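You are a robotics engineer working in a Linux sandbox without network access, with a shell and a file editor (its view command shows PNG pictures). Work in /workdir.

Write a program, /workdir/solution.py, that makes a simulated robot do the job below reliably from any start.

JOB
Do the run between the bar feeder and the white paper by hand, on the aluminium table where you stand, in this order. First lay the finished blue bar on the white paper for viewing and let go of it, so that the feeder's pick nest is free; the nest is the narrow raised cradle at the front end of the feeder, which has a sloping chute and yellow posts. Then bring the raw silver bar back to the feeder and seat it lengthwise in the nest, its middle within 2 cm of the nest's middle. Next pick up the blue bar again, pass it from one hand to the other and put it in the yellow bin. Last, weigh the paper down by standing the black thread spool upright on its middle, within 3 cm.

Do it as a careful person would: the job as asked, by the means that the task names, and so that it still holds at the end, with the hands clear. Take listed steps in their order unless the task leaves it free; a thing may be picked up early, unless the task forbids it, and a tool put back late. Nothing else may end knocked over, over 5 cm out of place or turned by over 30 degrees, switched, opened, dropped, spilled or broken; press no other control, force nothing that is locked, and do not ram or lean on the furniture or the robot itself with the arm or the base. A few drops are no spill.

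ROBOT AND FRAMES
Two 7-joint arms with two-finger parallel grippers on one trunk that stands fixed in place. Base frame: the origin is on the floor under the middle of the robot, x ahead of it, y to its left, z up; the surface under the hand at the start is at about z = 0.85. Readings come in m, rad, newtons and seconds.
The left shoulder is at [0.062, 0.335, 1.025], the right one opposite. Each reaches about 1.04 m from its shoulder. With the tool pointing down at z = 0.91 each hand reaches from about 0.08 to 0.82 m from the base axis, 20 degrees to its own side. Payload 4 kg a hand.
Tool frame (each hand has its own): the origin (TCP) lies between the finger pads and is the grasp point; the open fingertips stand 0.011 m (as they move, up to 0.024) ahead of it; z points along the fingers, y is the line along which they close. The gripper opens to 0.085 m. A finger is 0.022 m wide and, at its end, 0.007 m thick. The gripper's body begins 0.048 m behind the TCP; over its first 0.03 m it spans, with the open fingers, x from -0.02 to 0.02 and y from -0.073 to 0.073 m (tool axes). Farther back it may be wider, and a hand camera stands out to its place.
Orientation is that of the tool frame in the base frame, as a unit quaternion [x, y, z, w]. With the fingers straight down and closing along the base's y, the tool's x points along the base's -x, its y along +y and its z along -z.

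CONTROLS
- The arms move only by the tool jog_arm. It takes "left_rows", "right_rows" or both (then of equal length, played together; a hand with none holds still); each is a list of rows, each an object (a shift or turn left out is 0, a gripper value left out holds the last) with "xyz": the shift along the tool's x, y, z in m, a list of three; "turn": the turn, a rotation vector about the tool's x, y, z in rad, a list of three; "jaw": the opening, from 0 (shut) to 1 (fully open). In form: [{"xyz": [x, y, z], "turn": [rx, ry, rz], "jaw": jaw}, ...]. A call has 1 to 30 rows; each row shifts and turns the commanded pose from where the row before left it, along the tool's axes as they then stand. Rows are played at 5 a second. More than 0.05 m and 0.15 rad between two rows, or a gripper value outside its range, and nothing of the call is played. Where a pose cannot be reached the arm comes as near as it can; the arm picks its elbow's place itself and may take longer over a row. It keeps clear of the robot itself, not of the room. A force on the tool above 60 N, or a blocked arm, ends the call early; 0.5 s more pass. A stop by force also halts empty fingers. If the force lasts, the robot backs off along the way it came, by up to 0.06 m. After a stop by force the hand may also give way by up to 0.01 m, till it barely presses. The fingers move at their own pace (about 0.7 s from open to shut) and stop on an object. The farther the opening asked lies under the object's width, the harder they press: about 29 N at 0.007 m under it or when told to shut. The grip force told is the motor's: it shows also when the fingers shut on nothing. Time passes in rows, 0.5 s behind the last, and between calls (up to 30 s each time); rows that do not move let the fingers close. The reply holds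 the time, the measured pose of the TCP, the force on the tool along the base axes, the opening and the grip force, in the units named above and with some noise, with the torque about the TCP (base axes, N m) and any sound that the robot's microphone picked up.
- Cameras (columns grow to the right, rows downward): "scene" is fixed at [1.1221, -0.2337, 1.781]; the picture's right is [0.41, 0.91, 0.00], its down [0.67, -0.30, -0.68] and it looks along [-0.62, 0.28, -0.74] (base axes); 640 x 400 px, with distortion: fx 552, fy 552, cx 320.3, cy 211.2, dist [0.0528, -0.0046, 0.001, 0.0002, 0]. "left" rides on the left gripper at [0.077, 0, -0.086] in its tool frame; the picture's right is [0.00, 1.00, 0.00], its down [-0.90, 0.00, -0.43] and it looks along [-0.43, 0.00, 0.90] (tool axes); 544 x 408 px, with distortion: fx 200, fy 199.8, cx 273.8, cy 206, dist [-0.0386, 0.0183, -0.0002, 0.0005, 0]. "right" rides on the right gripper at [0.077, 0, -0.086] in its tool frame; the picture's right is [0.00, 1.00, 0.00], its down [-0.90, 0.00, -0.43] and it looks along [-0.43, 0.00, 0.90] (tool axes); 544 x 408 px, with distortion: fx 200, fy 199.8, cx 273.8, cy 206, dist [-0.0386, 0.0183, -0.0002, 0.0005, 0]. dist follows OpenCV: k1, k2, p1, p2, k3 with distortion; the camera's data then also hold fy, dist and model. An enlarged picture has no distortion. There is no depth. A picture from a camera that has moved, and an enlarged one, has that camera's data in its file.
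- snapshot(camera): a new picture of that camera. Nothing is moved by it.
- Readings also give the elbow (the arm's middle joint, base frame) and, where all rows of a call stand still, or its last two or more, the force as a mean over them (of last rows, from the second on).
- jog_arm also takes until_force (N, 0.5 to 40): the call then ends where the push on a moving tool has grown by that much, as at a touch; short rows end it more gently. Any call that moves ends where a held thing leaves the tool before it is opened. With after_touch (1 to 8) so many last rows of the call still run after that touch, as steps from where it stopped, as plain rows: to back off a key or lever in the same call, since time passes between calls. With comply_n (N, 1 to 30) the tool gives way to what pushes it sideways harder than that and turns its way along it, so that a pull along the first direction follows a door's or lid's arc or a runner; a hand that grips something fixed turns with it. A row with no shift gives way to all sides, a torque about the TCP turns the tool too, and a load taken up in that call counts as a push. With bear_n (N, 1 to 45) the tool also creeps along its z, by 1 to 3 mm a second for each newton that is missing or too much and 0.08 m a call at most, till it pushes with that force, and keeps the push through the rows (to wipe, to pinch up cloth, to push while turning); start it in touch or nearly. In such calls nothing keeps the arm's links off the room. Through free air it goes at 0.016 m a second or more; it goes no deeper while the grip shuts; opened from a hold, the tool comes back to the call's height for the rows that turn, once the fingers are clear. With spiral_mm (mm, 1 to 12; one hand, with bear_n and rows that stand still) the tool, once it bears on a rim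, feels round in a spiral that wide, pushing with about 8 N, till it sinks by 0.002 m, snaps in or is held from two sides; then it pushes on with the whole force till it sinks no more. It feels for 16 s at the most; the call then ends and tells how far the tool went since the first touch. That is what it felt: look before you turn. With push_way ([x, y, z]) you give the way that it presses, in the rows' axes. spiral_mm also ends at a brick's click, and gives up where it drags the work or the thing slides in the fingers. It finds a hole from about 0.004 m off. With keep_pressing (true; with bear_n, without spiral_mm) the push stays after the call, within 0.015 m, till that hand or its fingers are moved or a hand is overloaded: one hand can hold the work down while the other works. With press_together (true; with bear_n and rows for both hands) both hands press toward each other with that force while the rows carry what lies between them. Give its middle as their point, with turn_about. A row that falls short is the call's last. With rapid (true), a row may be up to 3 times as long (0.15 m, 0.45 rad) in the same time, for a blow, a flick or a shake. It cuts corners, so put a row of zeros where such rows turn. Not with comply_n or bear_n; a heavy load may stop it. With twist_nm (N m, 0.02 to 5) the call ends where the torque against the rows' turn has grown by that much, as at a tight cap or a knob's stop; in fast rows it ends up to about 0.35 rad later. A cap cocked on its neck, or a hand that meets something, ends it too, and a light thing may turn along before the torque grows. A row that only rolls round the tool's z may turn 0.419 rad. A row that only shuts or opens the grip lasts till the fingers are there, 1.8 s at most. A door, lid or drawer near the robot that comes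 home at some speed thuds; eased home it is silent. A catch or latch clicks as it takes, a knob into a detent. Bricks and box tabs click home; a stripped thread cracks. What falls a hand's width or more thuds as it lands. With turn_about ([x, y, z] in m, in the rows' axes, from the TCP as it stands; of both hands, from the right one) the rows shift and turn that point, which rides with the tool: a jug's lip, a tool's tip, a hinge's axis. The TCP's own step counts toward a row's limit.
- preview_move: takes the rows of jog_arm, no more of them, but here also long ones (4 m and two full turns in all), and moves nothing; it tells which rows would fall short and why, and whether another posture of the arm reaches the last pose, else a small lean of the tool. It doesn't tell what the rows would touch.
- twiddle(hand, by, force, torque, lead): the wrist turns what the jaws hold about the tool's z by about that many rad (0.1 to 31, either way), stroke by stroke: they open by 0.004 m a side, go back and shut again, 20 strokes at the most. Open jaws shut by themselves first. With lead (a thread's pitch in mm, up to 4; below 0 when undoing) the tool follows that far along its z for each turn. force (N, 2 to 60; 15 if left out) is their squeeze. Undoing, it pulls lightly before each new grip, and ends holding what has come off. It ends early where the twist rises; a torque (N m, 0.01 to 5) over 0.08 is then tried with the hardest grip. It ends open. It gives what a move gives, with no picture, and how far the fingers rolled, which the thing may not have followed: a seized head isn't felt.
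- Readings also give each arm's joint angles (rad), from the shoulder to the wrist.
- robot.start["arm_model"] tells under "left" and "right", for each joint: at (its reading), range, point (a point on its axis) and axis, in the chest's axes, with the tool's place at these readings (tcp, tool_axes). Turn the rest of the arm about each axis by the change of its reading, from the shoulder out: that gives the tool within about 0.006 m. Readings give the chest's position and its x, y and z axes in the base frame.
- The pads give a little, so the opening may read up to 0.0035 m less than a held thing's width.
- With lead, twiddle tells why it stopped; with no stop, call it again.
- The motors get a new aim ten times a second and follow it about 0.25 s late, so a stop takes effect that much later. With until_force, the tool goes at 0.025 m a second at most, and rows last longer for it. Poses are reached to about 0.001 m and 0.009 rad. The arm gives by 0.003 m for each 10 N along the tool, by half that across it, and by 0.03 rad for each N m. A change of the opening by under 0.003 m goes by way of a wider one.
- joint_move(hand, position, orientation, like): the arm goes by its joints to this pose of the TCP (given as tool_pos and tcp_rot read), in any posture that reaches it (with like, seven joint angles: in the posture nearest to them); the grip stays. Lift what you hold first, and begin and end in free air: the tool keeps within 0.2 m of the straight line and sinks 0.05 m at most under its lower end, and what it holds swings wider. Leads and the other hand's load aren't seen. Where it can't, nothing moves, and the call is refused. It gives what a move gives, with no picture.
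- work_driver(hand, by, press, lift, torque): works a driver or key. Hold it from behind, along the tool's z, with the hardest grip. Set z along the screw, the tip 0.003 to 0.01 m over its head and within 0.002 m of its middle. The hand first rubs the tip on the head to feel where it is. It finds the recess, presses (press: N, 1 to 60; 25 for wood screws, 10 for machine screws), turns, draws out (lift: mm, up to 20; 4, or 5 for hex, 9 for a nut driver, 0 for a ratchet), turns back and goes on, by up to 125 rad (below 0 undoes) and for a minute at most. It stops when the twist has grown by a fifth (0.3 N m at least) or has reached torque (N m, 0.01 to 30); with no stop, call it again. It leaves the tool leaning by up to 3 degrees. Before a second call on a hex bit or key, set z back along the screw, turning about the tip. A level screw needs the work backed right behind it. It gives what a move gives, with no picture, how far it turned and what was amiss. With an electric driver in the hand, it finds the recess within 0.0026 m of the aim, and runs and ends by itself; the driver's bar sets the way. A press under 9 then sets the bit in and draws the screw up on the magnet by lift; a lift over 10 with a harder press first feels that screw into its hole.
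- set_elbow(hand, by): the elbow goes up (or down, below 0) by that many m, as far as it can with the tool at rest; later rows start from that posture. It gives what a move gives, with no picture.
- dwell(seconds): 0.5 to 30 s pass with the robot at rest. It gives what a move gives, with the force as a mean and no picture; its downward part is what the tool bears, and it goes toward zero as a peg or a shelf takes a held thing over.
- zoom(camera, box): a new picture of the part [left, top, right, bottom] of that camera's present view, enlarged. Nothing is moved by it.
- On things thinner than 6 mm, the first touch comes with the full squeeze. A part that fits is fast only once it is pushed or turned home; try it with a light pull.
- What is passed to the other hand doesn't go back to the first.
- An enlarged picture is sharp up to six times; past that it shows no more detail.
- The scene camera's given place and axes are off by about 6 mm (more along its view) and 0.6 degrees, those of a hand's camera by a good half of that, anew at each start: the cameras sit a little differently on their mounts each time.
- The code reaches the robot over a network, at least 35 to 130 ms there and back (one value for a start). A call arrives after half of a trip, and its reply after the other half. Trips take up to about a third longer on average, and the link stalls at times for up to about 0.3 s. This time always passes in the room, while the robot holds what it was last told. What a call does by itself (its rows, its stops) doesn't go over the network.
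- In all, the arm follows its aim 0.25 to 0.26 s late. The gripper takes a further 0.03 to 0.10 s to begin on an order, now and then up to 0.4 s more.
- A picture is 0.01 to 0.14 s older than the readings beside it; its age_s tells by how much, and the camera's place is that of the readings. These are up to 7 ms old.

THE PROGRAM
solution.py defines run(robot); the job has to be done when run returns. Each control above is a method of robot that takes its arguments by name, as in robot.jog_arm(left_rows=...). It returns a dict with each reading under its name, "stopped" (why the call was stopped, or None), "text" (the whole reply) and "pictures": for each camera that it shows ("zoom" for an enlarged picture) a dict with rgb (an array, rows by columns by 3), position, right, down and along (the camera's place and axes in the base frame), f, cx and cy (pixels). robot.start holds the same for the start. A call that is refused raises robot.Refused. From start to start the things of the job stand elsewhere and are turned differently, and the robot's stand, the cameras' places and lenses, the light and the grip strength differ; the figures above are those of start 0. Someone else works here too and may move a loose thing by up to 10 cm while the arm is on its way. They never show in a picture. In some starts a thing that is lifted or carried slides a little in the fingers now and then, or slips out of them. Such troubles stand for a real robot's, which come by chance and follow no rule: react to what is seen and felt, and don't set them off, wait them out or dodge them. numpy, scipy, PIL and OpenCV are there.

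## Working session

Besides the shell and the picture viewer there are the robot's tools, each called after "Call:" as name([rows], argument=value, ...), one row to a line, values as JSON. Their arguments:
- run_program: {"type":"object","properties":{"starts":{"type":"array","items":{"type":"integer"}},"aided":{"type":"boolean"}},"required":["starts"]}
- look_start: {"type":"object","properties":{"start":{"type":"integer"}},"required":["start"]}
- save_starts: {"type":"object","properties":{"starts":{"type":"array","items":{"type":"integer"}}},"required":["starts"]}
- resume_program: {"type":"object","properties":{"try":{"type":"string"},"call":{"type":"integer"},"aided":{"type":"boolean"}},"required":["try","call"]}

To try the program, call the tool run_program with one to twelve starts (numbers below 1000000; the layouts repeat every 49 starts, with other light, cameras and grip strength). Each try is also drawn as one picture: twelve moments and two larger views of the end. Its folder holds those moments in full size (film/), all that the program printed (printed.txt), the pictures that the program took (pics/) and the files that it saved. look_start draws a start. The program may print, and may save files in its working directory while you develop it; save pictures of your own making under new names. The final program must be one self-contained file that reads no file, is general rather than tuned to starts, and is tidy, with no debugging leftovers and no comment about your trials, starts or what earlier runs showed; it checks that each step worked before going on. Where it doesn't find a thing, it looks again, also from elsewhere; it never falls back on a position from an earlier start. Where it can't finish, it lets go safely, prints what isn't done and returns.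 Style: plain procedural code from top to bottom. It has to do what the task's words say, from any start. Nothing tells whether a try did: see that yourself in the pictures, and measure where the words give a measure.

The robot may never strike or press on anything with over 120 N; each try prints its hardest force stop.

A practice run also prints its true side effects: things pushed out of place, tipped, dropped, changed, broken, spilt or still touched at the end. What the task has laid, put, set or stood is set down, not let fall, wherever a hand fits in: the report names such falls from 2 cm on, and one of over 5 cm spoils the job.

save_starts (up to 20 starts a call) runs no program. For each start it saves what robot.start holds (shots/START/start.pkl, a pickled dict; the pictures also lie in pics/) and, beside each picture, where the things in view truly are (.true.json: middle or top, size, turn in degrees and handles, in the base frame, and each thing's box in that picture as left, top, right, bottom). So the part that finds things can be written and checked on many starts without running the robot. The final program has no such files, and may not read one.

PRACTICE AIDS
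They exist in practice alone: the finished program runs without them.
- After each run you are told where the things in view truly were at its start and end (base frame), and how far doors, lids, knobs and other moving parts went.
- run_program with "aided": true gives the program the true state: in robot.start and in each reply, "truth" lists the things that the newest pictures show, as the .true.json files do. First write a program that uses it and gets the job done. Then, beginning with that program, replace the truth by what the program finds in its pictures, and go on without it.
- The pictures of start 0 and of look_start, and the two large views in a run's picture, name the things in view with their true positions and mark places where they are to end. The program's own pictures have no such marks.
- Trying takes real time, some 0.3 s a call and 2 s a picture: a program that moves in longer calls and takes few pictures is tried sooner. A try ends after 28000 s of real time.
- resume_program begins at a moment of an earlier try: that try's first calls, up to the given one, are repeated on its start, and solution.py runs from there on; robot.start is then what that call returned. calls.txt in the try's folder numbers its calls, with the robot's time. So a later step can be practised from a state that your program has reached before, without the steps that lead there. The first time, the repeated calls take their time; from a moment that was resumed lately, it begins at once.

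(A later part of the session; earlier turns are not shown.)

```bash
cd /workdir && ls && wc -l src/*.py && cat build.sh && cat src/a_base.py
```

```text
build.sh
dev
pics
runs
shots
solution.py
src
start0
  445 src/a_base.py
  427 src/b_fit.py
  253 src/c_plan.py
  402 src/d_act.py
 1527 total
#!/bin/sh
cd /workdir
cat src/a_base.py src/b_fit.py src/c_plan.py src/d_act.py > solution.py
[ "$1" = clean ] || cat dev/logger.py >> solution.py
python3 -m pyflakes solution.py 2>/dev/null; python3 -c "import ast;ast.parse(open('solution.py').read())"; wc -l solution.py
"""Blue bar to the paper, raw bar into the nest, blue bar by handover to the bin, spool on the paper.

Poses are 4 x 4 matrices in the base frame. Shapes are written in millimetres and used in metres.
A solid is (pose, half sizes, corner radius); the hand is a set of balls.
"""
import heapq
import itertools

import cv2
import numpy as np
from scipy.optimize import least_squares
from scipy.spatial.transform import Rotation

MM = 0.001
TABLE = 0.85
UP = np.array([0.0, 0.0, 1.0])
DOWN = np.diag([1.0, -1.0, -1.0])
FULL_OPENING = 0.085
PINCH = np.array([0.0, 0.0, 0.014])  # where the fingertips hold a bar, in the tool frame
WRIST_BACK, UPPER_ARM, FOREARM, ARM_RADIUS = 0.3095, 0.4208, 0.3143, 0.07
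OTHER = {"left": "right", "right": "left"}
SHOULDER = {"left": np.array([0.062, 0.335, 1.025]), "right": np.array([0.062, -0.335, 1.025])}

BARS = ("blue bar", "raw bar")
BAR, CHAMFER = np.array([52.5, 12.5, 12.5]) * MM, 1.7 * MM
PAPER = np.array([108.0, 139.7, 0.0]) * MM
SPOOL_RADIUS = {"black spool": 35.5 * MM, "white spool": 28.5 * MM}
SPOOL_HEIGHT = 90 * MM
BIN_FLOOR, BIN_DEPTH = 4 * MM, 121 * MM
NEST_HEIGHT = 76 * MM
NEST_SLOPE = np.radians(38)

# For each thing to be carried: its width, the openings to take and to leave it with, and how far over it to wait.
WIDTH = {"blue bar": 0.025, "raw bar": 0.025, "black spool": 0.071}
OPENINGS = {"blue bar": (0.033, 0.041, 0.052), "raw bar": (0.033, 0.041, 0.052), "black spool": (FULL_OPENING,)}
RELEASE = {"blue bar": 0.04, "raw bar": 0.04, "black spool": FULL_OPENING}
HOVER = {"blue bar": 0.05, "raw bar": 0.05, "black spool": 0.075}
LIFT = 0.045

# Feeder parts as (x0, x1, y0, y1, z0, z1) from the middle of a seated bar; x runs along the nest.
FEEDER_LEVEL = {
    "end stop": (-65, -54.5, -19.5, 16, -76, 24.5),
    "beam": (-65, 195, -25, 22, -76, -35),
    "web": (-54, 195, -8, 18, -35, -20),
    "near rail": (35, 51, 22, 228, -76, -58),
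    "far rail": (185, 201, 22, 228, -76, -58),
    "near strut": (43, 53, 133, 149, -58, 112),
    "near post": (37, 47, 196, 216, -58, 125),
    "far post": (189, 199, 196, 216, -58, 125),
    "near post head": (37, 47, 188, 226, 125, 184),
    "far post head": (189, 199, 188, 226, 125, 184),
    "cover": (196, 480, -25, 44, -76, 40.5),
    "room wall": (-900, 900, 311, 400, -900, 900),
    "side desk": (-300, 900, -1500, -940, -900, 250),
}
FEEDER_HULL = (-80, 480, -55, 240, -76, 130)
TABLE_TOP = (-450, 500, -890, 311, -76, 400)
# The same for the parts that follow the slope: y runs up the chute, z stands out of it.
FEEDER_SLOPED = {
    "floor": (-54, 195, -17.7, 12.7, -19, -12.7),
    "flap": (-54, -19.4, 13, 33, -17, -12.9),
    "near lip": (-54, -19.4, -17.6, -12.6, -12.7, 3.6),
    "far lip": (17, 180, -17.6, -12.6, -12.7, 3.6),
    "ram": (180, 196, -12, 12, -12, 11),
    "chute": (53.5, 182.5, 13, 252, -19, -12.7),
    "near chute wall": (53.5, 63, 16, 252, -12.7, 10.8),
    "far chute wall": (173, 182.5, 16, 252, -12.7, 10.8),
    "near sensor": (-41.5, -31.5, -39, -17.6, -7.5, 2.5),
    "far sensor": (132, 142, -39, -17.6, -7.5, 2.5),
}
# The bin, from the middle of its base; its low front is at +x.
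BIN_PARTS = {
    "back": (-117.5, -110, -75, 75, 0, 125),
    "back lip": (-117.5, -101, -75, 75, 105, 125),
    "front": (109, 116, -75, 75, 0, 80),
    "one corner": (112, 117.5, 61, 75, 0, 125),
    "other corner": (112, 117.5, -75, -61, 0, 125),
    "one side": (-117.5, 117.5, 71, 75, 0, 125),
    "other side": (-117.5, 117.5, -75, -71, 0, 125),
    "one foot": (-117.5, 117.5, 68.5, 75, 0, 70),
    "other foot": (-117.5, 117.5, -75, -68.5, 0, 70),
}
# A hand as an obstacle to the other, in its tool frame.
HAND_PARTS = {
    "fingers": (-11.5, 11.5, -42, 42, -25, 24),
    "links": (-20, 20, -73, 73, -100, -18),
    "body": (-46, 46, -46, 46, -350, -55),
    "camera": (-56, 101, -48, 48, -165, -72),
}
PALM = (-19, 19, -40, 40, -100, -53)


class Trouble(Exception):
    """Something didn't go as planned; the step may be tried again."""


# ---------------------------------------------------------------- geometry

def make_pose(position=(0.0, 0.0, 0.0), rotation=None):
    position = np.asarray(position, float)
    rotation = np.eye(3) if rotation is None else rotation
    pose = np.zeros(np.broadcast_shapes(position.shape[:-1], rotation.shape[:-2]) + (4, 4))
    pose[..., :3, :3], pose[..., :3, 3], pose[..., 3, 3] = rotation, position, 1.0
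    return pose


def turn(vector):
    return Rotation.from_rotvec(np.reshape(vector, (-1, 3))).as_matrix().reshape(np.shape(vector) + (3,))


def turn_vector(rotation):
    return Rotation.from_matrix(rotation).as_rotvec()


def about(axis, angle):
    return turn(np.multiply.outer(angle, np.eye(3)["xyz".index(axis)]))


def unit(vector):
    return vector / np.maximum(np.linalg.norm(vector, axis=-1, keepdims=True), 1e-12)


def wrap(angle):
    return (angle + np.pi) % (2 * np.pi) - np.pi


def grid(*values):
    return [axis.ravel().astype(float) for axis in np.meshgrid(*values, indexing="ij")]


def flat_pose(x, y, z, yaw):
    return make_pose(np.stack(np.broadcast_arrays(x, y, z), -1), about("z", yaw))


def yaw_of(pose):
    return np.arctan2(pose[..., 1, 0], pose[..., 0, 0])


def shifted(pose, shift):
    pose = pose.copy()
    pose[..., :3, 3] += shift
    return pose


def apply(pose, points):
    return points @ np.swapaxes(pose[..., :3, :3], -1, -2) + pose[..., None, :3, 3]


def corners(half):
    return np.array(list(itertools.product((-1, 1), repeat=3))) * half


def ring(radius, height, count=24):
    angle = np.arange(count) * 2 * np.pi / count
    return np.column_stack([radius * np.cos(angle), radius * np.sin(angle), np.full(count, height)])


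def part_solids(pose, parts):
    limits = [np.reshape(part, (3, 2)) * MM for part in parts]
    return [(pose @ make_pose(box.mean(1)), (box[:, 1] - box[:, 0]) / 2, 0.0) for box in limits]


def seat_of(feeder):
    return feeder @ make_pose(rotation=about("x", NEST_SLOPE))


def resting_height(name):
    return SPOOL_HEIGHT / 2 if name in SPOOL_RADIUS else BAR[2]


def solids_of(name, pose):
    if name == "feeder":
        return part_solids(pose, FEEDER_LEVEL.values()) + part_solids(seat_of(pose), FEEDER_SLOPED.values())
    if name == "bin":
        return part_solids(pose, BIN_PARTS.values())
    if name in SPOOL_RADIUS:
        thread = (pose @ make_pose([0, 0, -5 * MM]), np.array([0, 0, SPOOL_HEIGHT / 2 - 5 * MM]), SPOOL_RADIUS[name])
        return [thread, (pose, np.array([0, 0, SPOOL_HEIGHT / 2]), 14 * MM)]
    return [] if name == "paper" else [(pose, BAR, 0.0)]


TABLE_SOLID = (make_pose([1.0, 0.0, TABLE - 0.5]), np.array([2.0, 2.0, 0.5]), 0.0)


def obstacles(world, without=None):
    """The solids of all that stands on the table."""
    return [solid for name, pose in world["things"].items() if name != without for solid in solids_of(name, pose)]


def over_table(world, points, margin):
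    pose, half, _ = part_solids(world["things"]["feeder"], [TABLE_TOP])[0]
    return np.all(np.abs((points - pose[:3, 3]) @ pose[:3, :2]) < half[:2] - margin, -1)


def distance_to(solid, points):
    """From each of a list of points to the solid; zero or less inside it."""
    pose, half, radius = solid
    local = pose[:3, :3].T.astype(np.float32) @ (points - pose[:3, 3].astype(np.float32)).T
    x, y, z = np.maximum(np.abs(local) - half[:, None].astype(np.float32), 0)
    return np.sqrt(np.maximum(np.sqrt(x * x + y * y) - radius, 0) ** 2 + z * z)


def clearance(poses, balls, solids):
    """The least gap, up to 40 mm, between the solids and the balls carried to each of a list of poses."""
    gap = np.full(len(poses), 40 * MM)
    for first in range(0, len(poses), 300):
        points = apply(poses[first:first + 300], balls[:, :3]).reshape(-1, 3).astype(np.float32)
        middle, spread = points.mean(0, keepdims=True), np.linalg.norm(points - points.mean(0), axis=1).max()
        for solid in solids:
            if distance_to(solid, middle)[0] < spread + 0.12:
                near = (distance_to(solid, points).reshape(-1, len(balls)) - balls[:, 3]).min(1)
                gap[first:first + 300] = np.minimum(gap[first:first + 300], near)
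    return gap


def hidden(eye, points, solids, slack=1.5 * MM):
    """Which points have one of the solids between them and the eye."""
    blocked = np.zeros(len(points), bool)
    length = np.linalg.norm(points - eye, axis=1)
    for pose, half, radius in solids:
        size = half + [0.9 * radius, 0.9 * radius, 0] - 0.2 * MM
        origin = (eye - pose[:3, 3]) @ pose[:3, :3]
        way = unit(points - eye) @ pose[:3, :3] + 1e-12
        first, second = (-size - origin) / way, (size - origin) / way
        enter, leave = np.minimum(first, second).max(1), np.maximum(first, second).min(1)
        blocked |= (enter < leave) & (enter > 0) & (enter < length - slack)
    return blocked


# ---------------------------------------------------------------- the hand and the arm

def fingertip(opening):
    """How far the fingertips stand ahead of the TCP; they swing on links 57.5 mm long."""
    return np.sqrt(0.0575 ** 2 - (opening / 2 - 0.0055) ** 2) - 0.033


def hand_balls(opening):
    """The hand as rows of (x, y, z, radius) in the tool frame."""
    inner, tip = opening / 2 / MM, fingertip(opening) / MM
    driver = np.interp(inner, [0, 21, 42.5], [-62, -71, -87])
    bones = [((-7.5, -2.5, 2.5, 7.5), (inner + 3.75, tip - 3.5), (inner + 3.75, tip - 34), 7, 3.75),
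             ((-3.5, 3.5), (inner + 10, tip - 11), (inner + 10, tip - 40), 5, 4),
             ((-6, 6), (inner + 23, tip - 50), (60, driver), 5, 8),
             ((-12.5, 0, 12.5), (inner + 7, tip - 47), (13, -74), 5, 7),
             ((-8, 8), (9, -57), (9, -57), 1, 12),
             ((0,), (19, -76), (19, -95), 2, 23)]
    balls = [(x, side * y, z, radius) for xs, first, last, count, radius in bones
             for x in xs for side in (-1, 1) for y, z in np.linspace(first, last, count)]
    balls += [(0, 0, z, 39) for z in (-120, -145, -170)] + [(0, 0, z, 48) for z in range(-200, -331, -32)]
    balls += [(80, 0, -95, 21), (55, 0, -112, 9), (-38, 0, -90, 18), (-38, 0, -106, 18)]
    balls += [(57, y, -147, 16) for y in (-32, -11, 11, 32)]
    return np.array(balls) * MM


def body_balls(name):
    """A bar or spool as balls in its own frame."""
    if name in SPOOL_RADIUS:
        points = np.vstack([ring(SPOOL_RADIUS[name] - 8 * MM, z * MM, 14) for z in (-37, -17, 3, 25)])
        return np.column_stack([points, np.full(len(points), 8 * MM)])
    x, y, z = grid(np.linspace(-47.5, 47.5, 12), (-7.5, 7.5), (-7.5, 7.5))
    return np.column_stack([x, y, z, np.full(len(x), 5)]) * MM


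def swing_of(axis):
    """The shortest turn from straight down to this direction, as a rotation vector."""
    return unit(np.cross(-UP, axis)) * np.arccos(np.clip(-axis[..., 2:], -1, 1))


def wrist_of(poses):
    return poses[..., :3, 3] - WRIST_BACK * poses[..., :3, 2]


def bearing_of(hand, poses):
    way = poses[..., :3, 3] - SHOULDER[hand]
    return np.arctan2(way[..., 1], way[..., 0])


def twist_of(hand, poses):
    """The tool's roll, zero with the camera turned away from the shoulder; the last joint ends near pi."""
    level = np.swapaxes(turn(swing_of(poses[..., :3, 2])), -1, -2) @ poses[..., :3, :3]
    return wrap(yaw_of(level) - bearing_of(hand, poses))


def strain(hand, poses):
    """Zero for easy poses, growing toward the arm's limits, infinite beyond them."""
    way = wrist_of(poses) - SHOULDER[hand]
    span = np.linalg.norm(way, axis=-1, keepdims=True)
    along = np.clip((span ** 2 + UPPER_ARM ** 2 - FOREARM ** 2) / (2 * span), 0, UPPER_ARM)
    raised = unit(UP - unit(way) * unit(way)[..., 2:])
    elbow = unit(way) * along + raised * np.sqrt(UPPER_ARM ** 2 - along ** 2)
    forearm, fingers = unit(way - elbow), poses[..., :3, 2]
    bend = np.arccos(np.clip(np.sum(forearm * fingers, -1), -1, 1))
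    fold = np.sum(np.cross(unit(np.cross(UP, way)), forearm) * fingers, -1)
    load = np.stack([(span[..., 0] - 0.69) / 0.038, (0.36 - span[..., 0]) / 0.07, (bend - 1.8) / 0.2,
                     (0.5 - fold) / 0.8, (np.abs(twist_of(hand, poses)) - 1.7) / 0.9,
                     (0.2 - wrist_of(poses)[..., 0]) / 0.1, (0.25 - np.hypot(way[..., 0], way[..., 1])) / 0.08,
                     (fingers[..., 2] + 0.6) / 0.4])
    return np.where(load.max(0) > 1, np.inf, np.sum(np.maximum(load, 0) ** 2, 0))


def arm_at(world, hand, angles):
    """At these joint angles: a point on each joint's axis, these axes, and the tool's pose."""
    model = world["robot"].start["arm_model"][hand]
    points, axes = np.array(model["point"])[..., None], np.array(model["axis"])
    turns = turn(axes * (angles - model["at"])[:, None])
    links = [make_pose(world["reply"]["chest position"], np.transpose(world["reply"]["chest axes"]))]
    for joint in make_pose((points - turns @ points)[..., 0], turns):
        links.append(links[-1] @ joint)
    tool, links = links[-1] @ make_pose(model["tcp"], np.transpose(model["tool_axes"])), np.array(links[:-1])
    return (links[:, :3, :3] @ points)[..., 0] + links[:, :3, 3], (links[:, :3, :3] @ axes[..., None])[..., 0], tool


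def arm_along(world, hand, path):
    """The joint angles and the links' gap to the room along the path; the arm goes with the least joint motion."""
    angles, links = [np.array(world["reply"][hand + "_joint angles"])], []
    for pose in [*path, path[-1]]:
        points, axes, tool = arm_at(world, hand, angles[-1])
        rates = np.hstack([np.cross(axes, tool[:3, 3] - points), axes])
        error = np.r_[(pose - tool)[:3, 3], turn_vector(pose[:3, :3] @ tool[:3, :3].T)]
        angles.append(angles[-1] + rates @ np.linalg.solve(rates.T @ rates + 1e-4 * np.eye(6), error))
        links += [(points[1] + points[3]) / 2, points[3], (points[3] + points[5]) / 2]
    gaps = clearance(make_pose(links), np.array([[0, 0, 0, ARM_RADIUS]]), obstacles(world))
    return np.array(angles[:-1]), gaps.reshape(-1, 3).min(1)


def leaning_pose(position, lean, heading=0.0):
    """The tool pointing down, then leant outward along the heading, with the camera on top."""
    return make_pose(position, about("z", heading) @ about("y", -lean) @ DOWN)


def path_between(hand, first, last, step, step_turn):
    """Poses along a straight line, eased at both ends, that never roll the last joint through its end."""
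    ends = np.array([first, last])
    swing = swing_of(ends[:, :3, 2])
    roll = twist_of(hand, ends) + bearing_of(hand, ends)
    size = max(np.linalg.norm(last[:3, 3] - first[:3, 3]) / step,
               (np.linalg.norm(swing[1] - swing[0]) + abs(roll[1] - roll[0])) / step_turn)
    pace = np.r_[0.4, np.ones(int(size)), 0.4] if size > 0.8 else np.ones(1)
    share = np.cumsum(pace) / pace.sum()
    rotation = turn(swing[0] + np.outer(share, swing[1] - swing[0])) @ about("z", roll[0] + share * (roll[1] - roll[0]))
    return make_pose(first[:3, 3] + np.outer(share, last[:3, 3] - first[:3, 3]), rotation @ DOWN)


def path_through(hand, poses, step=0.04, step_turn=0.12):
    legs = [(first, last) for first, last in zip(poses, poses[1:]) if not np.allclose(first, last)] or [poses[-2:]]
    return np.concatenate([path_between(hand, first, last, step, step_turn) for first, last in legs])


def tool_pose(world, hand):
    reply = world["reply"]
    return make_pose(reply[hand + "_tool_pos"], Rotation.from_quat(reply[hand + "_tcp_rot"]).as_matrix())


def opening_of(world, hand):
    return float(np.clip(world["reply"][hand + "_opening"], 0, FULL_OPENING))


def held_pose(world, hand):
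    return tool_pose(world, hand) @ np.linalg.inv(world["held"][hand][1])


def load_balls(world, hand):
    """The hand with what it holds."""
    balls = hand_balls(opening_of(world, hand))
    if hand in world["held"]:
        name, grip = world["held"][hand]
        body = body_balls(name)
        balls = np.vstack([balls, np.column_stack([apply(np.linalg.inv(grip), body[:, :3]), body[:, 3]])])
    return balls


# ---------------------------------------------------------------- pictures

def camera_pose(world, camera):
    if camera in SHOULDER:
        return tool_pose(world, camera) @ world["mount"][camera]
    picture = world["robot"].start["pictures"][camera]
    axes = np.column_stack([picture["right"], picture["down"], picture["along"]])
    return make_pose(picture["position"], Rotation.from_matrix(axes).as_matrix())


def project(view, points):
    local = (points - view["pose"][:3, 3]) @ view["pose"][:3, :3]
    return local[..., :2] / np.maximum(local[..., 2:], 1e-3) * view["f"] + view["centre"]


def rays(view, pixels):
    flat = (np.asarray(pixels, float) - view["centre"]) / view["f"]
    return unit(np.concatenate([flat, np.ones_like(flat[..., :1])], -1) @ view["pose"][:3, :3].T)


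def at_height(view, pixels, height):
    way, eye = rays(view, pixels), view["pose"][:3, 3]
    return eye + way * (height - eye[2]) / np.minimum(way[..., 2:], -1e-3)


def make_view(world, camera, picture):
    """A picture without distortion, with the camera's pose and a mask of what the hands leave free."""
    rgb = np.ascontiguousarray(picture["rgb"], np.uint8)
    height, width = rgb.shape[:2]
    free = np.ones((height, width), np.uint8)
    if picture.get("dist") is not None:
        lens = np.array([[picture["f"], 0, picture["cx"]], [0, picture["fy"], picture["cy"]], [0, 0, 1]], float)
        ideal = lens.copy()
        ideal[1, 1] = picture["f"]
        maps = cv2.initUndistortRectifyMap(lens, np.array(picture["dist"], float), None, ideal, (width, height),
                                           cv2.CV_32FC1)
        rgb = cv2.remap(rgb, *maps, cv2.INTER_CUBIC, borderMode=cv2.BORDER_REPLICATE)
        free = cv2.remap(free, *maps, cv2.INTER_NEAREST)
    view = {"camera": camera, "rgb": rgb, "f": float(picture["f"]), "centre": np.array([picture["cx"], picture["cy"]]),
            "pose": camera_pose(world, camera), "maps": {}}
    pixels = np.stack(np.meshgrid(np.arange(1.5, width, 4), np.arange(1.5, height, 4)), -1)
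    way = rays(view, pixels).astype(np.float32)
    for hand in SHOULDER:
        balls = load_balls(world, hand)
        offset = apply(tool_pose(world, hand), balls[:, :3]) - view["pose"][:3, 3]
        span, radius = np.linalg.norm(offset, axis=1), balls[:, 3] + 2 * MM
        keep = (span > radius + 0.01) & ((hand != camera) | (balls[:, 2] > -0.08))
        covered = (way @ unit(offset[keep]).T.astype(np.float32) > np.sqrt(1 - (radius / span)[keep] ** 2)).any(-1)
        free[cv2.resize(covered.astype(np.uint8), (width, height), interpolation=cv2.INTER_NEAREST) > 0] = 0
    view["free"] = cv2.erode(free, np.ones((5, 5), np.uint8), borderValue=0)
    return view


def wide_view(world, camera):
    return make_view(world, camera, world["robot"].snapshot(camera=camera)["pictures"][camera])


def close_view(world, hand, point, radius):
    """An enlarged picture of the ball of this radius round the point."""
    lens = world["robot"].start["pictures"][hand]
    height, width = lens["rgb"].shape[:2]
    camera = {"pose": camera_pose(world, hand), "f": lens["f"], "centre": np.array([lens["cx"], lens["cy"]])}
    half = lens["f"] * radius / np.linalg.norm(point - camera["pose"][:3, 3])
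    half = np.clip(half, height / 12, height / 2) * np.array([width / height, 1])
    middle = np.clip(project(camera, point), half, np.array([width, height]) - half)
    box = [int(round(value)) for value in (*(middle - half), *(middle + half))]
    return make_view(world, hand, world["robot"].zoom(camera=hand, box=box)["pictures"]["zoom"])


def new_world(robot):
    """What the program knows: the last readings, the poses of things, which of them are measured, and the grips."""
    mount = make_pose([0.077, 0.0, -0.086], about("y", np.radians(-25.5)) @ about("z", np.pi / 2))
    return {"robot": robot, "reply": robot.start, "mount": {hand: mount for hand in SHOULDER},
            "things": {}, "measured": set(), "held": {}, "passed": False}
```

```bash
cd /workdir && cat src/b_fit.py
```

```text
# ---------------------------------------------------------------- fitting shapes to pictures

def colour_mask(view, colour):
    """Where the picture has this colour, as 0 or 1."""
    if colour not in view["maps"]:
        smooth = cv2.GaussianBlur(view["rgb"], (0, 0), 0.7)
        hue, strength, light = cv2.split(cv2.cvtColor(smooth, cv2.COLOR_RGB2HSV))
        mask = {"blue": (hue > 94) & (hue < 120) & (strength > 95) & (light > 25),
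                "yellow": (hue > 16) & (hue < 34) & (strength > 140) & (light > 50),
                "red": ((hue < 7) | (hue > 172)) & (strength > 125) & (light > 60),
                "black": (light < 62) & ((strength < 110) | (light < 25))}[colour]
        view["maps"][colour] = (mask & (view["free"] > 0)).astype(np.float32)
    return view["maps"][colour]


def edge_field(rgb, free):
    """Edge direction as (cos, sin) of the doubled angle, near 1 long on any clear edge whatever its contrast."""
    smooth = cv2.GaussianBlur(rgb.astype(np.float32), (0, 0), 0.9)
    across, down = cv2.Sobel(smooth, -1, 1, 0, scale=0.125), cv2.Sobel(smooth, -1, 0, 1, scale=0.125)
    field = np.dstack([(across ** 2 - down ** 2).mean(2), 2 * (across * down).mean(2)])
    power = np.linalg.norm(field, axis=2)
    noise = 12 * np.median(power[free > 0]) + 0.5 if free.any() else 1.0
    level = 0.5 * (cv2.dilate(power, np.ones((5, 5), np.uint8)) + power) + noise
    return (field * (free / level)[..., None]).astype(np.float32)


def edge_map(view, blur):
    """The view's edge field, spread over about 2 ** blur pixels."""
    if ("edges", blur) not in view["maps"]:
        view["maps"]["edges", blur] = (cv2.GaussianBlur(edge_map(view, 0), (0, 0), 2 ** (blur - 1)) if blur
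                                       else edge_field(view["rgb"], view["free"]))
    return view["maps"]["edges", blur]


def read_map(view, image, points):
    """The image's values where the points, an array of (poses, samples, 3), fall in the view; 0 outside."""
    pixels = np.clip(project(view, points), -9, 9999).astype(np.float32)
    return np.concatenate([cv2.remap(image, pixels[first:first + 30000], None, cv2.INTER_LINEAR)
                           for first in range(0, len(pixels), 30000)])


def box_edges(half, centre=np.eye(4)):
    points = apply(centre, corners(half))
    return [(points[i], points[j]) for i, j in itertools.combinations(range(8), 2) if i ^ j in (1, 2, 4)]


def edge_samples(segments, spacing):
    """Points along the segments, and the direction of the edge at each."""
    points, directions = [], []
    for first, last in segments:
        count = int(np.clip(round(np.linalg.norm(last - first) / spacing), 1, 24))
        points += [first + (last - first) * (index + 0.5) / count for index in range(count)]
        directions += [unit(last - first)] * count
    return np.array(points), np.array(directions)


def loop_edges(points):
    return list(zip(points, np.roll(points, 1, 0)))


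def rectangle(half_x, half_y, height):
    return np.array([(x * half_x, y * half_y, height) for x, y in ((-1, -1), (1, -1), (1, 1), (-1, 1))])


BAR_SIDES = [np.roll(rectangle(*(np.roll(BAR, -axis)[:2] - CHAMFER), side * BAR[axis - 1]), axis, 1)
             for axis in range(3) for side in (-1, 1)]
BAR_CORNERS = np.vstack(BAR_SIDES)


def outline_of(name):
    """The edges by which the thing is recognised, in its own frame."""
    if name == "feeder":
        level = [FEEDER_LEVEL[part] for part in ("end stop", "near rail", "near post", "cover")]
        solids = part_solids(np.eye(4), level) + part_solids(seat_of(np.eye(4)), FEEDER_SLOPED.values())
        return edge_samples([edge for pose, half, _ in solids for edge in box_edges(half, pose)], 7 * MM)
    if name == "paper":
        return edge_samples(loop_edges(rectangle(*PAPER)), 10 * MM)
    if name == "bin":
        rim, floor = loop_edges(rectangle(116.5, 74, 125) * MM), loop_edges(rectangle(110.5, 68.5, 4) * MM)
        front = np.array([(114, -60, 76), (114, 60, 76)]) * MM
        return edge_samples([rim[0], rim[1], rim[3], front] + floor, 8 * MM)
    return edge_samples([edge for side in BAR_SIDES for edge in loop_edges(side)], 3 * MM)


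def edge_score(views, outline, pose, solids, trials, blur=0.0):
    """For each trial pose near this pose, how well the outline agrees with the edges, and how much of it shows."""
    points, directions = outline
    total, count = np.zeros(len(trials)), 0
    for view in views:
        eye, placed = view["pose"][:3, 3], apply(pose, points)
        seen = (read_map(view, view["free"], placed[None])[0] > 0) & ~hidden(eye, placed, solids)
        if seen.sum() < 8:
            continue
        way = unit(project(view, apply(pose, points + directions * MM)[seen]) - project(view, placed[seen]))
        normal = np.column_stack([way[:, 1] ** 2 - way[:, 0] ** 2, -2 * way[:, 0] * way[:, 1]])
        spread = blur * view["f"] / np.linalg.norm(placed[seen].mean(0) - eye)
        field = edge_map(view, int(np.clip(round(np.log2(max(2 * spread, 1))), 0, 5)))
        total += np.sum(read_map(view, field, apply(trials, points[seen])) * normal, (1, 2))
        count += seen.sum()
    return total / (count + 30)


def fit_edges(views, outline, pose, solids_at, doubt, rounds=14):
    """The pose near this one that best meets the edges, and its score.

    The doubt is how far to search, along and about the pose's own axes; a zero holds that freedom.
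    """
    random = np.random.default_rng(0)
    doubt = np.array(doubt, float)
    spread = np.diag(doubt ** 2)
    for _ in range(rounds):
        steps = random.multivariate_normal(np.zeros(6), spread, 240) * (doubt > 0)
        steps[0] = 0
        trials = pose @ make_pose(steps[:, :3], turn(steps[:, 3:]))
        blur = 0.3 * np.sqrt(np.trace(spread[:3, :3]) / np.count_nonzero(doubt[:3]))
        best = steps[np.argsort(-edge_score(views, outline, pose, solids_at(pose), trials, blur))[:16]]
        pose = pose @ make_pose(best[:, :3].mean(0), turn(best[:, 3:].mean(0)))
        spread = 0.3 * spread + 0.8 * np.cov(best.T)
    return pose, edge_score(views, outline, pose, solids_at(pose), pose[None])[0]


def fit_thing(world, name, views, starts, doubt, screens=()):
    """The best edge fit from any of the start poses, and its score."""
    others, outline = obstacles(world, without=name) + list(screens), outline_of(name)

    def solids_at(pose):
        return others + ([(pose, BAR - 0.7 * MM, 0.0)] if name in BARS else solids_of(name, pose) * (name != "bin"))

    return max((fit_edges(views, outline, start, solids_at, doubt) for start in starts), key=lambda fit: fit[1])


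def in_plane(shift, yaw):
    return [shift, shift, 0, 0, 0, yaw]


def unmasked(view):
    return dict(view, free=np.ones_like(view["free"]), maps={})


def mount_error(views, mount):
    """How a hand camera really sits, from where it sees the pads of the fully open fingers."""
    inner, outer, tip, root = 42.5, 50, 11, -26.5
    lines = [((11, inner, root), (11, inner, tip - 4)), ((11, outer, root), (11, outer, tip - 4)),
             ((-11, inner, root), (-11, inner, tip - 4)), ((-7, inner, tip), (7, inner, tip)),
             ((11, inner, root), (11, outer, root))]
    segments = [apply(np.linalg.inv(mount), np.array(line) * [MM, side * MM, MM]) for line in lines for side in (-1, 1)]
    whole = [dict(unmasked(view), pose=np.eye(4)) for view in views]
    seen, score = fit_edges(whole, edge_samples(segments, 1.5 * MM), np.eye(4), lambda at: [], [3 * MM] * 3 + [0] * 3)
    return np.linalg.inv(seen) if score > 0.27 else np.eye(4)


COMPASS = ring(1.0, 0.0, 32)[:, :2]


def silhouette(view, colour, point, radius, solids):
    """How far the blob of this colour round the point reaches each way, and where it may go on unseen."""
    mask = np.zeros_like(view["free"])
    scale = view["f"] / np.linalg.norm(point - view["pose"][:3, 3])
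    cv2.circle(mask, np.clip(project(view, point), -9999, 9999).astype(int).tolist(), int(radius * scale), 1, -1)
    speck = np.ones((max(1, int(2 * MM * scale)) | 1,) * 2, np.uint8)
    whole = cv2.morphologyEx(colour_mask(view, colour).astype(np.uint8), cv2.MORPH_OPEN, speck)
    _, labels = cv2.connectedComponents(whole)
    areas = np.bincount(labels[(mask > 0) & (whole > 0)], minlength=1)
    if areas.max() < 12:
        return None
    rows, columns = np.nonzero(np.isin(labels, np.flatnonzero(areas > 0.2 * areas.max())))
    pixels = np.column_stack([columns, rows])
    hull = cv2.convexHull(pixels.astype(np.int32))[:, 0]
    ends = hull[np.argmax(hull @ COMPASS.T, 0)]
    cut = cv2.erode(view["free"], np.ones((7, 7), np.uint8), borderValue=0)[ends[:, 1], ends[:, 0]] == 0
    eye = view["pose"][:3, 3]
    cut |= hidden(eye, eye + rays(view, ends + 3 * COMPASS) * view["f"] / scale, solids, slack=0.03)
    return {"view": view, "reach": np.sum(ends * COMPASS, 1) + 0.3, "cut": cut, "middle": pixels.mean(0), "scale": scale}


def hull_gaps(blobs, points):
    """By how many millimetres the points' picture reaches beyond each blob, each way."""
    gaps = []
    for blob in blobs:
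        gap = ((project(blob["view"], points) @ COMPASS.T).max(0) - blob["reach"]) / blob["scale"] / MM
        gaps.append(np.where(blob["cut"], np.minimum(gap, 0), gap))
    return np.concatenate(gaps)


def fit_hull(blobs, points, starts, freedoms, grain=1.0):
    """The best of the poses, reached from the starts, that give the points these silhouettes, and its misfit in mm."""
    def moved(start, values):
        step = np.zeros(6)
        step[freedoms] = values
        return start @ make_pose(step[:3] * 0.05, turn(step[3:]))

    fits = []
    for start in starts:
        result = least_squares(lambda values: hull_gaps(blobs, apply(moved(start, values), points)),
                               np.zeros(len(freedoms)), loss="soft_l1", f_scale=grain, max_nfev=30)
        fits.append((result.cost, moved(start, result.x), np.percentile(np.abs(result.fun), 70)))
    return min(fits, key=lambda fit: fit[0])[1:]


def crossing_of(blobs, height):
    """Where the lines of sight to the blobs meet, drawn weakly toward this height."""
    matrix, target = 0.002 * np.outer(UP, UP), 0.002 * height * UP
    for blob in blobs:
        way = rays(blob["view"], blob["middle"])
        across = np.eye(3) - np.outer(way, way)
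        matrix, target = matrix + across, target + across @ blob["view"]["pose"][:3, 3]
    return np.linalg.solve(matrix, target)


def blobs_in(views, colour, point, radius, solids=()):
    return [blob for blob in (silhouette(view, colour, point, radius, solids) for view in views) if blob]


def upright_bar(pose):
    """The same bar with its z through whichever long side faces most upward."""
    options = pose @ make_pose(rotation=about("x", np.arange(4) * np.pi / 2))
    return options[np.argmax(options[:, 2, 2])]


def lies_flat(pose):
    return abs(pose[2, 3] - TABLE - BAR[2]) < 4 * MM and abs(pose[2, 0]) < 0.1


def laid_flat(pose):
    return flat_pose(pose[0, 3], pose[1, 3], TABLE + BAR[2], yaw_of(pose))


def measure_blue_bar(world, views, guess):
    """One view tells how the bar has shifted on the face it lies on; several give any attitude."""
    blobs = blobs_in(views, "blue", guess[:3, 3], 0.07, obstacles(world, without="blue bar"))
    if len(blobs) < min(len(views), 2):
        return None
    if len(views) == 1:
        pose, misfit = fit_hull(blobs, BAR_CORNERS, [guess], [0, 1, 5])
        pose, score = fit_thing(world, "blue bar", views, [guess, pose], in_plane(MM, 0.015))
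        return pose if score > (0.2 if misfit < 3.0 else 0.38) else None
    yaw, rise, roll = grid(np.radians([0, 45, 90, 135]), np.radians([0, 75]), np.radians([0, 45]))
    starts = make_pose(crossing_of(blobs, guess[2, 3]), about("z", yaw) @ about("y", rise) @ about("x", roll))
    pose, misfit = fit_hull(blobs, BAR_CORNERS, starts, [0, 1, 2, 3, 4, 5])
    if misfit > 3.0:
        return None
    if lies_flat(pose):
        return fit_thing(world, "blue bar", views, [laid_flat(pose)], in_plane(MM, 0.02))[0]
    return upright_bar(fit_thing(world, "blue bar", views, [pose], [MM, MM, MM, 0.08, 0.02, 0.02])[0])


def has_room(world, name, pose):
    """Whether the thing fits here without cutting into any other."""
    return clearance(pose[None], body_balls(name), obstacles(world, without=name) + [TABLE_SOLID])[0] > -4 * MM


def measure_raw_bar(world, views, guess):
    starts = guess @ flat_pose(*grid(np.array([-8, 0, 8]) * MM, np.array([-5, 0, 5]) * MM), 0.0, 0.0)
    pose, score = fit_thing(world, "raw bar", views, starts, in_plane(2 * MM, 0.04))
    return pose if score > 0.3 and has_room(world, "raw bar", pose) else None


def measure_bin(world, views, guess):
    blobs = blobs_in(views, "yellow", guess[:3, 3] + 0.06 * UP, 0.08)
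    if not blobs:
        return None
    points = corners(np.array([116.5, 74, 62.5]) * MM) + 62.5 * MM * UP
    starts = flat_pose(*crossing_of(blobs, TABLE + 0.08)[:2], TABLE, np.radians([0, 45, 90, 135]))
    starts = np.array([guess, fit_hull(blobs, points, starts, [0, 1, 5], grain=3.0)[0]])
    starts = np.concatenate([starts, starts @ flat_pose(0.0, 0.0, 0.0, np.pi)])
    pose, score = fit_thing(world, "bin", views, starts, in_plane(3 * MM, 0.02))
    return pose if score > 0.25 else None


def measure_spool(world, views, guess):
    """A standing spool, by its red core."""
    blobs = blobs_in(views, "red", guess[:3, 3] + 0.043 * UP, 0.025)
    if not blobs:
        return None
    points = np.vstack([ring(13.6 * MM, 45 * MM), ring(13.6 * MM, 39 * MM)])
    start = flat_pose(*crossing_of(blobs, TABLE + 0.088)[:2], TABLE + SPOOL_HEIGHT / 2, 0.0)
    pose, misfit = fit_hull(blobs, points, [start], [0, 1])
    return pose if misfit < 1 + 3 / blobs[0]["scale"] / MM else None


def thread_of(views, pose):
    """Which spool stands here, by the share of black round its core."""
    points = pose[:3, 3] + ring(21 * MM, 36 * MM, 16)
    seen = sum(read_map(view, view["free"], points[None]).sum() for view in views)
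    black = sum(read_map(view, colour_mask(view, "black"), points[None]).sum() for view in views)
    return "black spool" if black > 0.25 * seen else "white spool"


def measure(world, name, views, guess):
    """The thing's pose as these close views show it near the guess; None if they don't show it there."""
    if name == "feeder":
        pose, score = fit_thing(world, name, views, [guess], in_plane(2.5 * MM, 0.01))
        return pose if score > 0.23 else None
    if name == "paper":
        pose, score = fit_thing(world, name, views, [guess], in_plane(4 * MM, 0.02))
        return pose if score > 0.27 else None
    if name in SPOOL_RADIUS:
        pose = measure_spool(world, views, guess)
        return pose if pose is not None and thread_of(views, pose) == name else None
    return {"blue bar": measure_blue_bar, "raw bar": measure_raw_bar, "bin": measure_bin}[name](world, views, guess)


def measure_in_hand(world, hand, view):
    """A held bar can only slide between the pads and swivel on them. It is taken to stay unless the view says not."""
    name, known, tool = world["held"][hand][0], held_pose(world, hand), tool_pose(world, hand)
    views, palm, pinch = [unmasked(view)], part_solids(tool, [PALM]), tool @ make_pose(PINCH)
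    swivel, sag = grid(np.radians([-24, -12, 0, 12, 24]), np.array([0, 6]) * MM)
    swivelled = pinch @ make_pose(np.outer(sag, UP), about("y", swivel)) @ np.linalg.inv(pinch) @ known
    slides = (np.linalg.inv(known) @ pinch)[0, 3] + np.arange(-56, 57, 7) * MM
    starts = [*swivelled, *(known @ make_pose(np.outer(slides, [1, 0, 0])))]
    stayed = fit_thing(world, name, views, [known], [MM, 0.6 * MM, 0.5 * MM, 0.005, 0.008, 0.01], palm)
    slid = fit_thing(world, name, views, starts, [2 * MM, 0.6 * MM, 1.5 * MM, 0.005, 0.04, 0.01], palm)
    pose, score = slid if slid[1] > stayed[1] + 0.025 else stayed
    return pose if score > 0.25 else known


# ---------------------------------------------------------------- finding things on the table

def peaks_of(scores, points, apart, count):
    """The indices of the best-scoring points that lie apart from each other."""
    scores, found = scores.astype(float), []
    while len(found) < count and scores.max() > 0:
        found.append(int(np.argmax(scores)))
        scores[np.linalg.norm(points - points[found[-1]], axis=1) < apart] = 0
    return found


def colour_peaks(views, colour, size, heights, count):
    """Points over the table at which several views show a blob of this colour and about this size."""
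    points = np.column_stack(grid(np.arange(0.2, 1.1, 0.006), np.arange(-0.8, 0.8, 0.006), TABLE + np.array(heights)))
    votes = np.zeros(len(points))
    for view in views:
        pixels = size * view["f"] / np.linalg.norm(view["pose"][:3, 3] - [0.6, 0.0, TABLE])
        near, far = (cv2.GaussianBlur(colour_mask(view, colour), (0, 0), pixels * k) for k in (0.5, 1.5))
        votes += np.sqrt(np.clip(2 * read_map(view, near - 0.7 * far, points[:, None])[:, 0], 0, 1.5))
    return [(points[index], votes[index]) for index in peaks_of(votes, points, 2 * size, count)]


def rectangle_peaks(views, half, height, solids, count):
    """Poses at which the views show the edges of a level rectangle at this height, best first."""
    cell = max(0.002, half[0] / 27)
    x, y = np.meshgrid(np.arange(0.15, 1.1, cell), np.arange(-0.6, 0.75, cell))
    points = np.dstack([x, y, np.full_like(x, height)])
    field, weight = 0.0, 0.6
    for view in views:
        coloured = cv2.dilate(colour_mask(view, "yellow") + colour_mask(view, "blue"), np.ones((5, 5)))
        free = read_map(view, view["free"] * (coloured == 0), points)
        coarse = points[::4, ::4]
        blocked = hidden(view["pose"][:3, 3], coarse.reshape(-1, 3), solids, slack=-0.01).reshape(coarse.shape[:2])
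        free[cv2.resize(blocked.astype(np.float32), x.shape[::-1]) > 0] = 0
        sharp = min(1.0, view["f"] * cell / (view["pose"][2, 3] - height))
        field = field + sharp * edge_field(read_map(view, view["rgb"], points), free)
        weight = weight + sharp * free
    field = cv2.GaussianBlur((field / weight[..., None]).astype(np.float32), (0, 0), 1.2)
    reach = int(np.linalg.norm(half[:2]) / cell) + 2
    ends = rectangle(half[0], half[1], 0.0)
    best, best_yaw = np.zeros(x.shape), np.zeros(x.shape)
    for yaw in np.arange(0, np.pi, 2.5 / reach):
        sides = []
        for index in range(4):
            first, last = ends[[index, (index + 1) % 4]] @ about("z", yaw).T / cell + reach
            line = np.zeros((2 * reach + 1,) * 2, np.uint8)
            cv2.line(line, np.rint(first[:2] * 16).astype(int).tolist(), np.rint(last[:2] * 16).astype(int).tolist(),
                     255, 1, cv2.LINE_AA, 4)
            facing = (field @ np.float32([-np.cos(2 * yaw), -np.sin(2 * yaw)])) * (-1) ** index
            sides.append(cv2.filter2D(facing, -1, (line / line.sum()).astype(np.float32)))
        score = np.mean(np.sqrt(np.maximum(sides, 0)), 0) ** 2
        best_yaw[score > best] = yaw
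        best = np.maximum(best, score)
    points = points.reshape(-1, 3)
    return [(flat_pose(*points[index], best_yaw.flat[index]), best.flat[index])
            for index in peaks_of(best.ravel(), points, half[0], count)]


def feeder_guesses(world, views):
    """The yellow posts give the feeder's rough place for each way it may be turned; its edges tell which is right."""
    posts = np.array([(42, 206, z) for z in range(-50, 180, 45)] + [(194, y, 178) for y in (195, 206, 217)]) * MM
    thin = []
    for view in views:
        yellow = colour_mask(view, "yellow")
        wide = cv2.dilate(cv2.morphologyEx(yellow, cv2.MORPH_OPEN, np.ones((25, 25))), np.ones((15, 15)))
        thin.append(cv2.GaussianBlur(cv2.dilate(yellow * (1 - wide), np.ones((3, 3))), (0, 0), 2))
    for yaw in sorted(np.radians(np.arange(-40, 41, 5)), key=abs):
        trials = flat_pose(*grid(np.arange(0.4, 1.1, 0.007), np.arange(-0.3, 0.7, 0.007)), TABLE + NEST_HEIGHT, yaw)
        votes = sum(read_map(view, mask, apply(trials, posts)).mean(1) for view, mask in zip(views, thin))
        for index in peaks_of(votes, trials[:, :3, 3], 0.02, 5):
            pose, score = fit_thing(world, "feeder", hand_views(views), [trials[index]], in_plane(8 * MM, 0.02))
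            if score > 0.24:
                yield pose


def raw_bar_guesses(world, views):
    """The feeder is full of bright edges, so places in the open count for more."""
    hull, fits = part_solids(world["things"]["feeder"], [FEEDER_HULL]), []
    for pose, _ in rectangle_peaks(views, BAR, TABLE + 2 * BAR[2], obstacles(world, without="raw bar"), 16):
        pose = laid_flat(pose)
        if over_table(world, pose[:3, 3], 0.0) and has_room(world, "raw bar", pose):
            pose, score = fit_thing(world, "raw bar", views, [pose], in_plane(2 * MM, 0.04))
            behind = np.mean([hidden(view["pose"][:3, 3], pose[None, :3, 3], hull) for view in views])
            fits.append((score * (1 - 0.4 * behind), pose))
    return [pose for _, pose in sorted(fits, key=lambda fit: -fit[0])]


def hand_views(views):
    return [view for view in views if view["camera"] != "scene"]


def guesses(world, name, views):
    """Rough poses at which these wide views may show the thing, the likeliest first."""
    if name == "feeder":
        return list(itertools.islice(feeder_guesses(world, views), 1))
    if name == "blue bar":
        found = [make_pose(point) for point, _ in colour_peaks(views, "blue", 0.025, [0.015, 0.04, 0.065, 0.09], 4)]
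    elif name == "bin":
        found = [make_pose(point - 0.06 * UP) for point, _ in colour_peaks(views, "yellow", 0.12, [0.06], 2)]
    elif name in SPOOL_RADIUS:
        peaks = colour_peaks(views, "red", 0.028, [0.088], 5)
        found = [measure_spool(world, hand_views(views), make_pose(point - 0.043 * UP))
                 for point, votes in peaks if votes > 0.3 * len(views)]
        found = [pose for pose in found if pose is not None and thread_of(hand_views(views), pose) == name]
    elif name == "paper":
        found = [pose for pose, _ in rectangle_peaks(hand_views(views), PAPER, TABLE, obstacles(world), 4)]
    else:
        found = raw_bar_guesses(world, hand_views(views))
    return [pose for pose in found if over_table(world, pose[:3, 3], 0.0)][:3]
```

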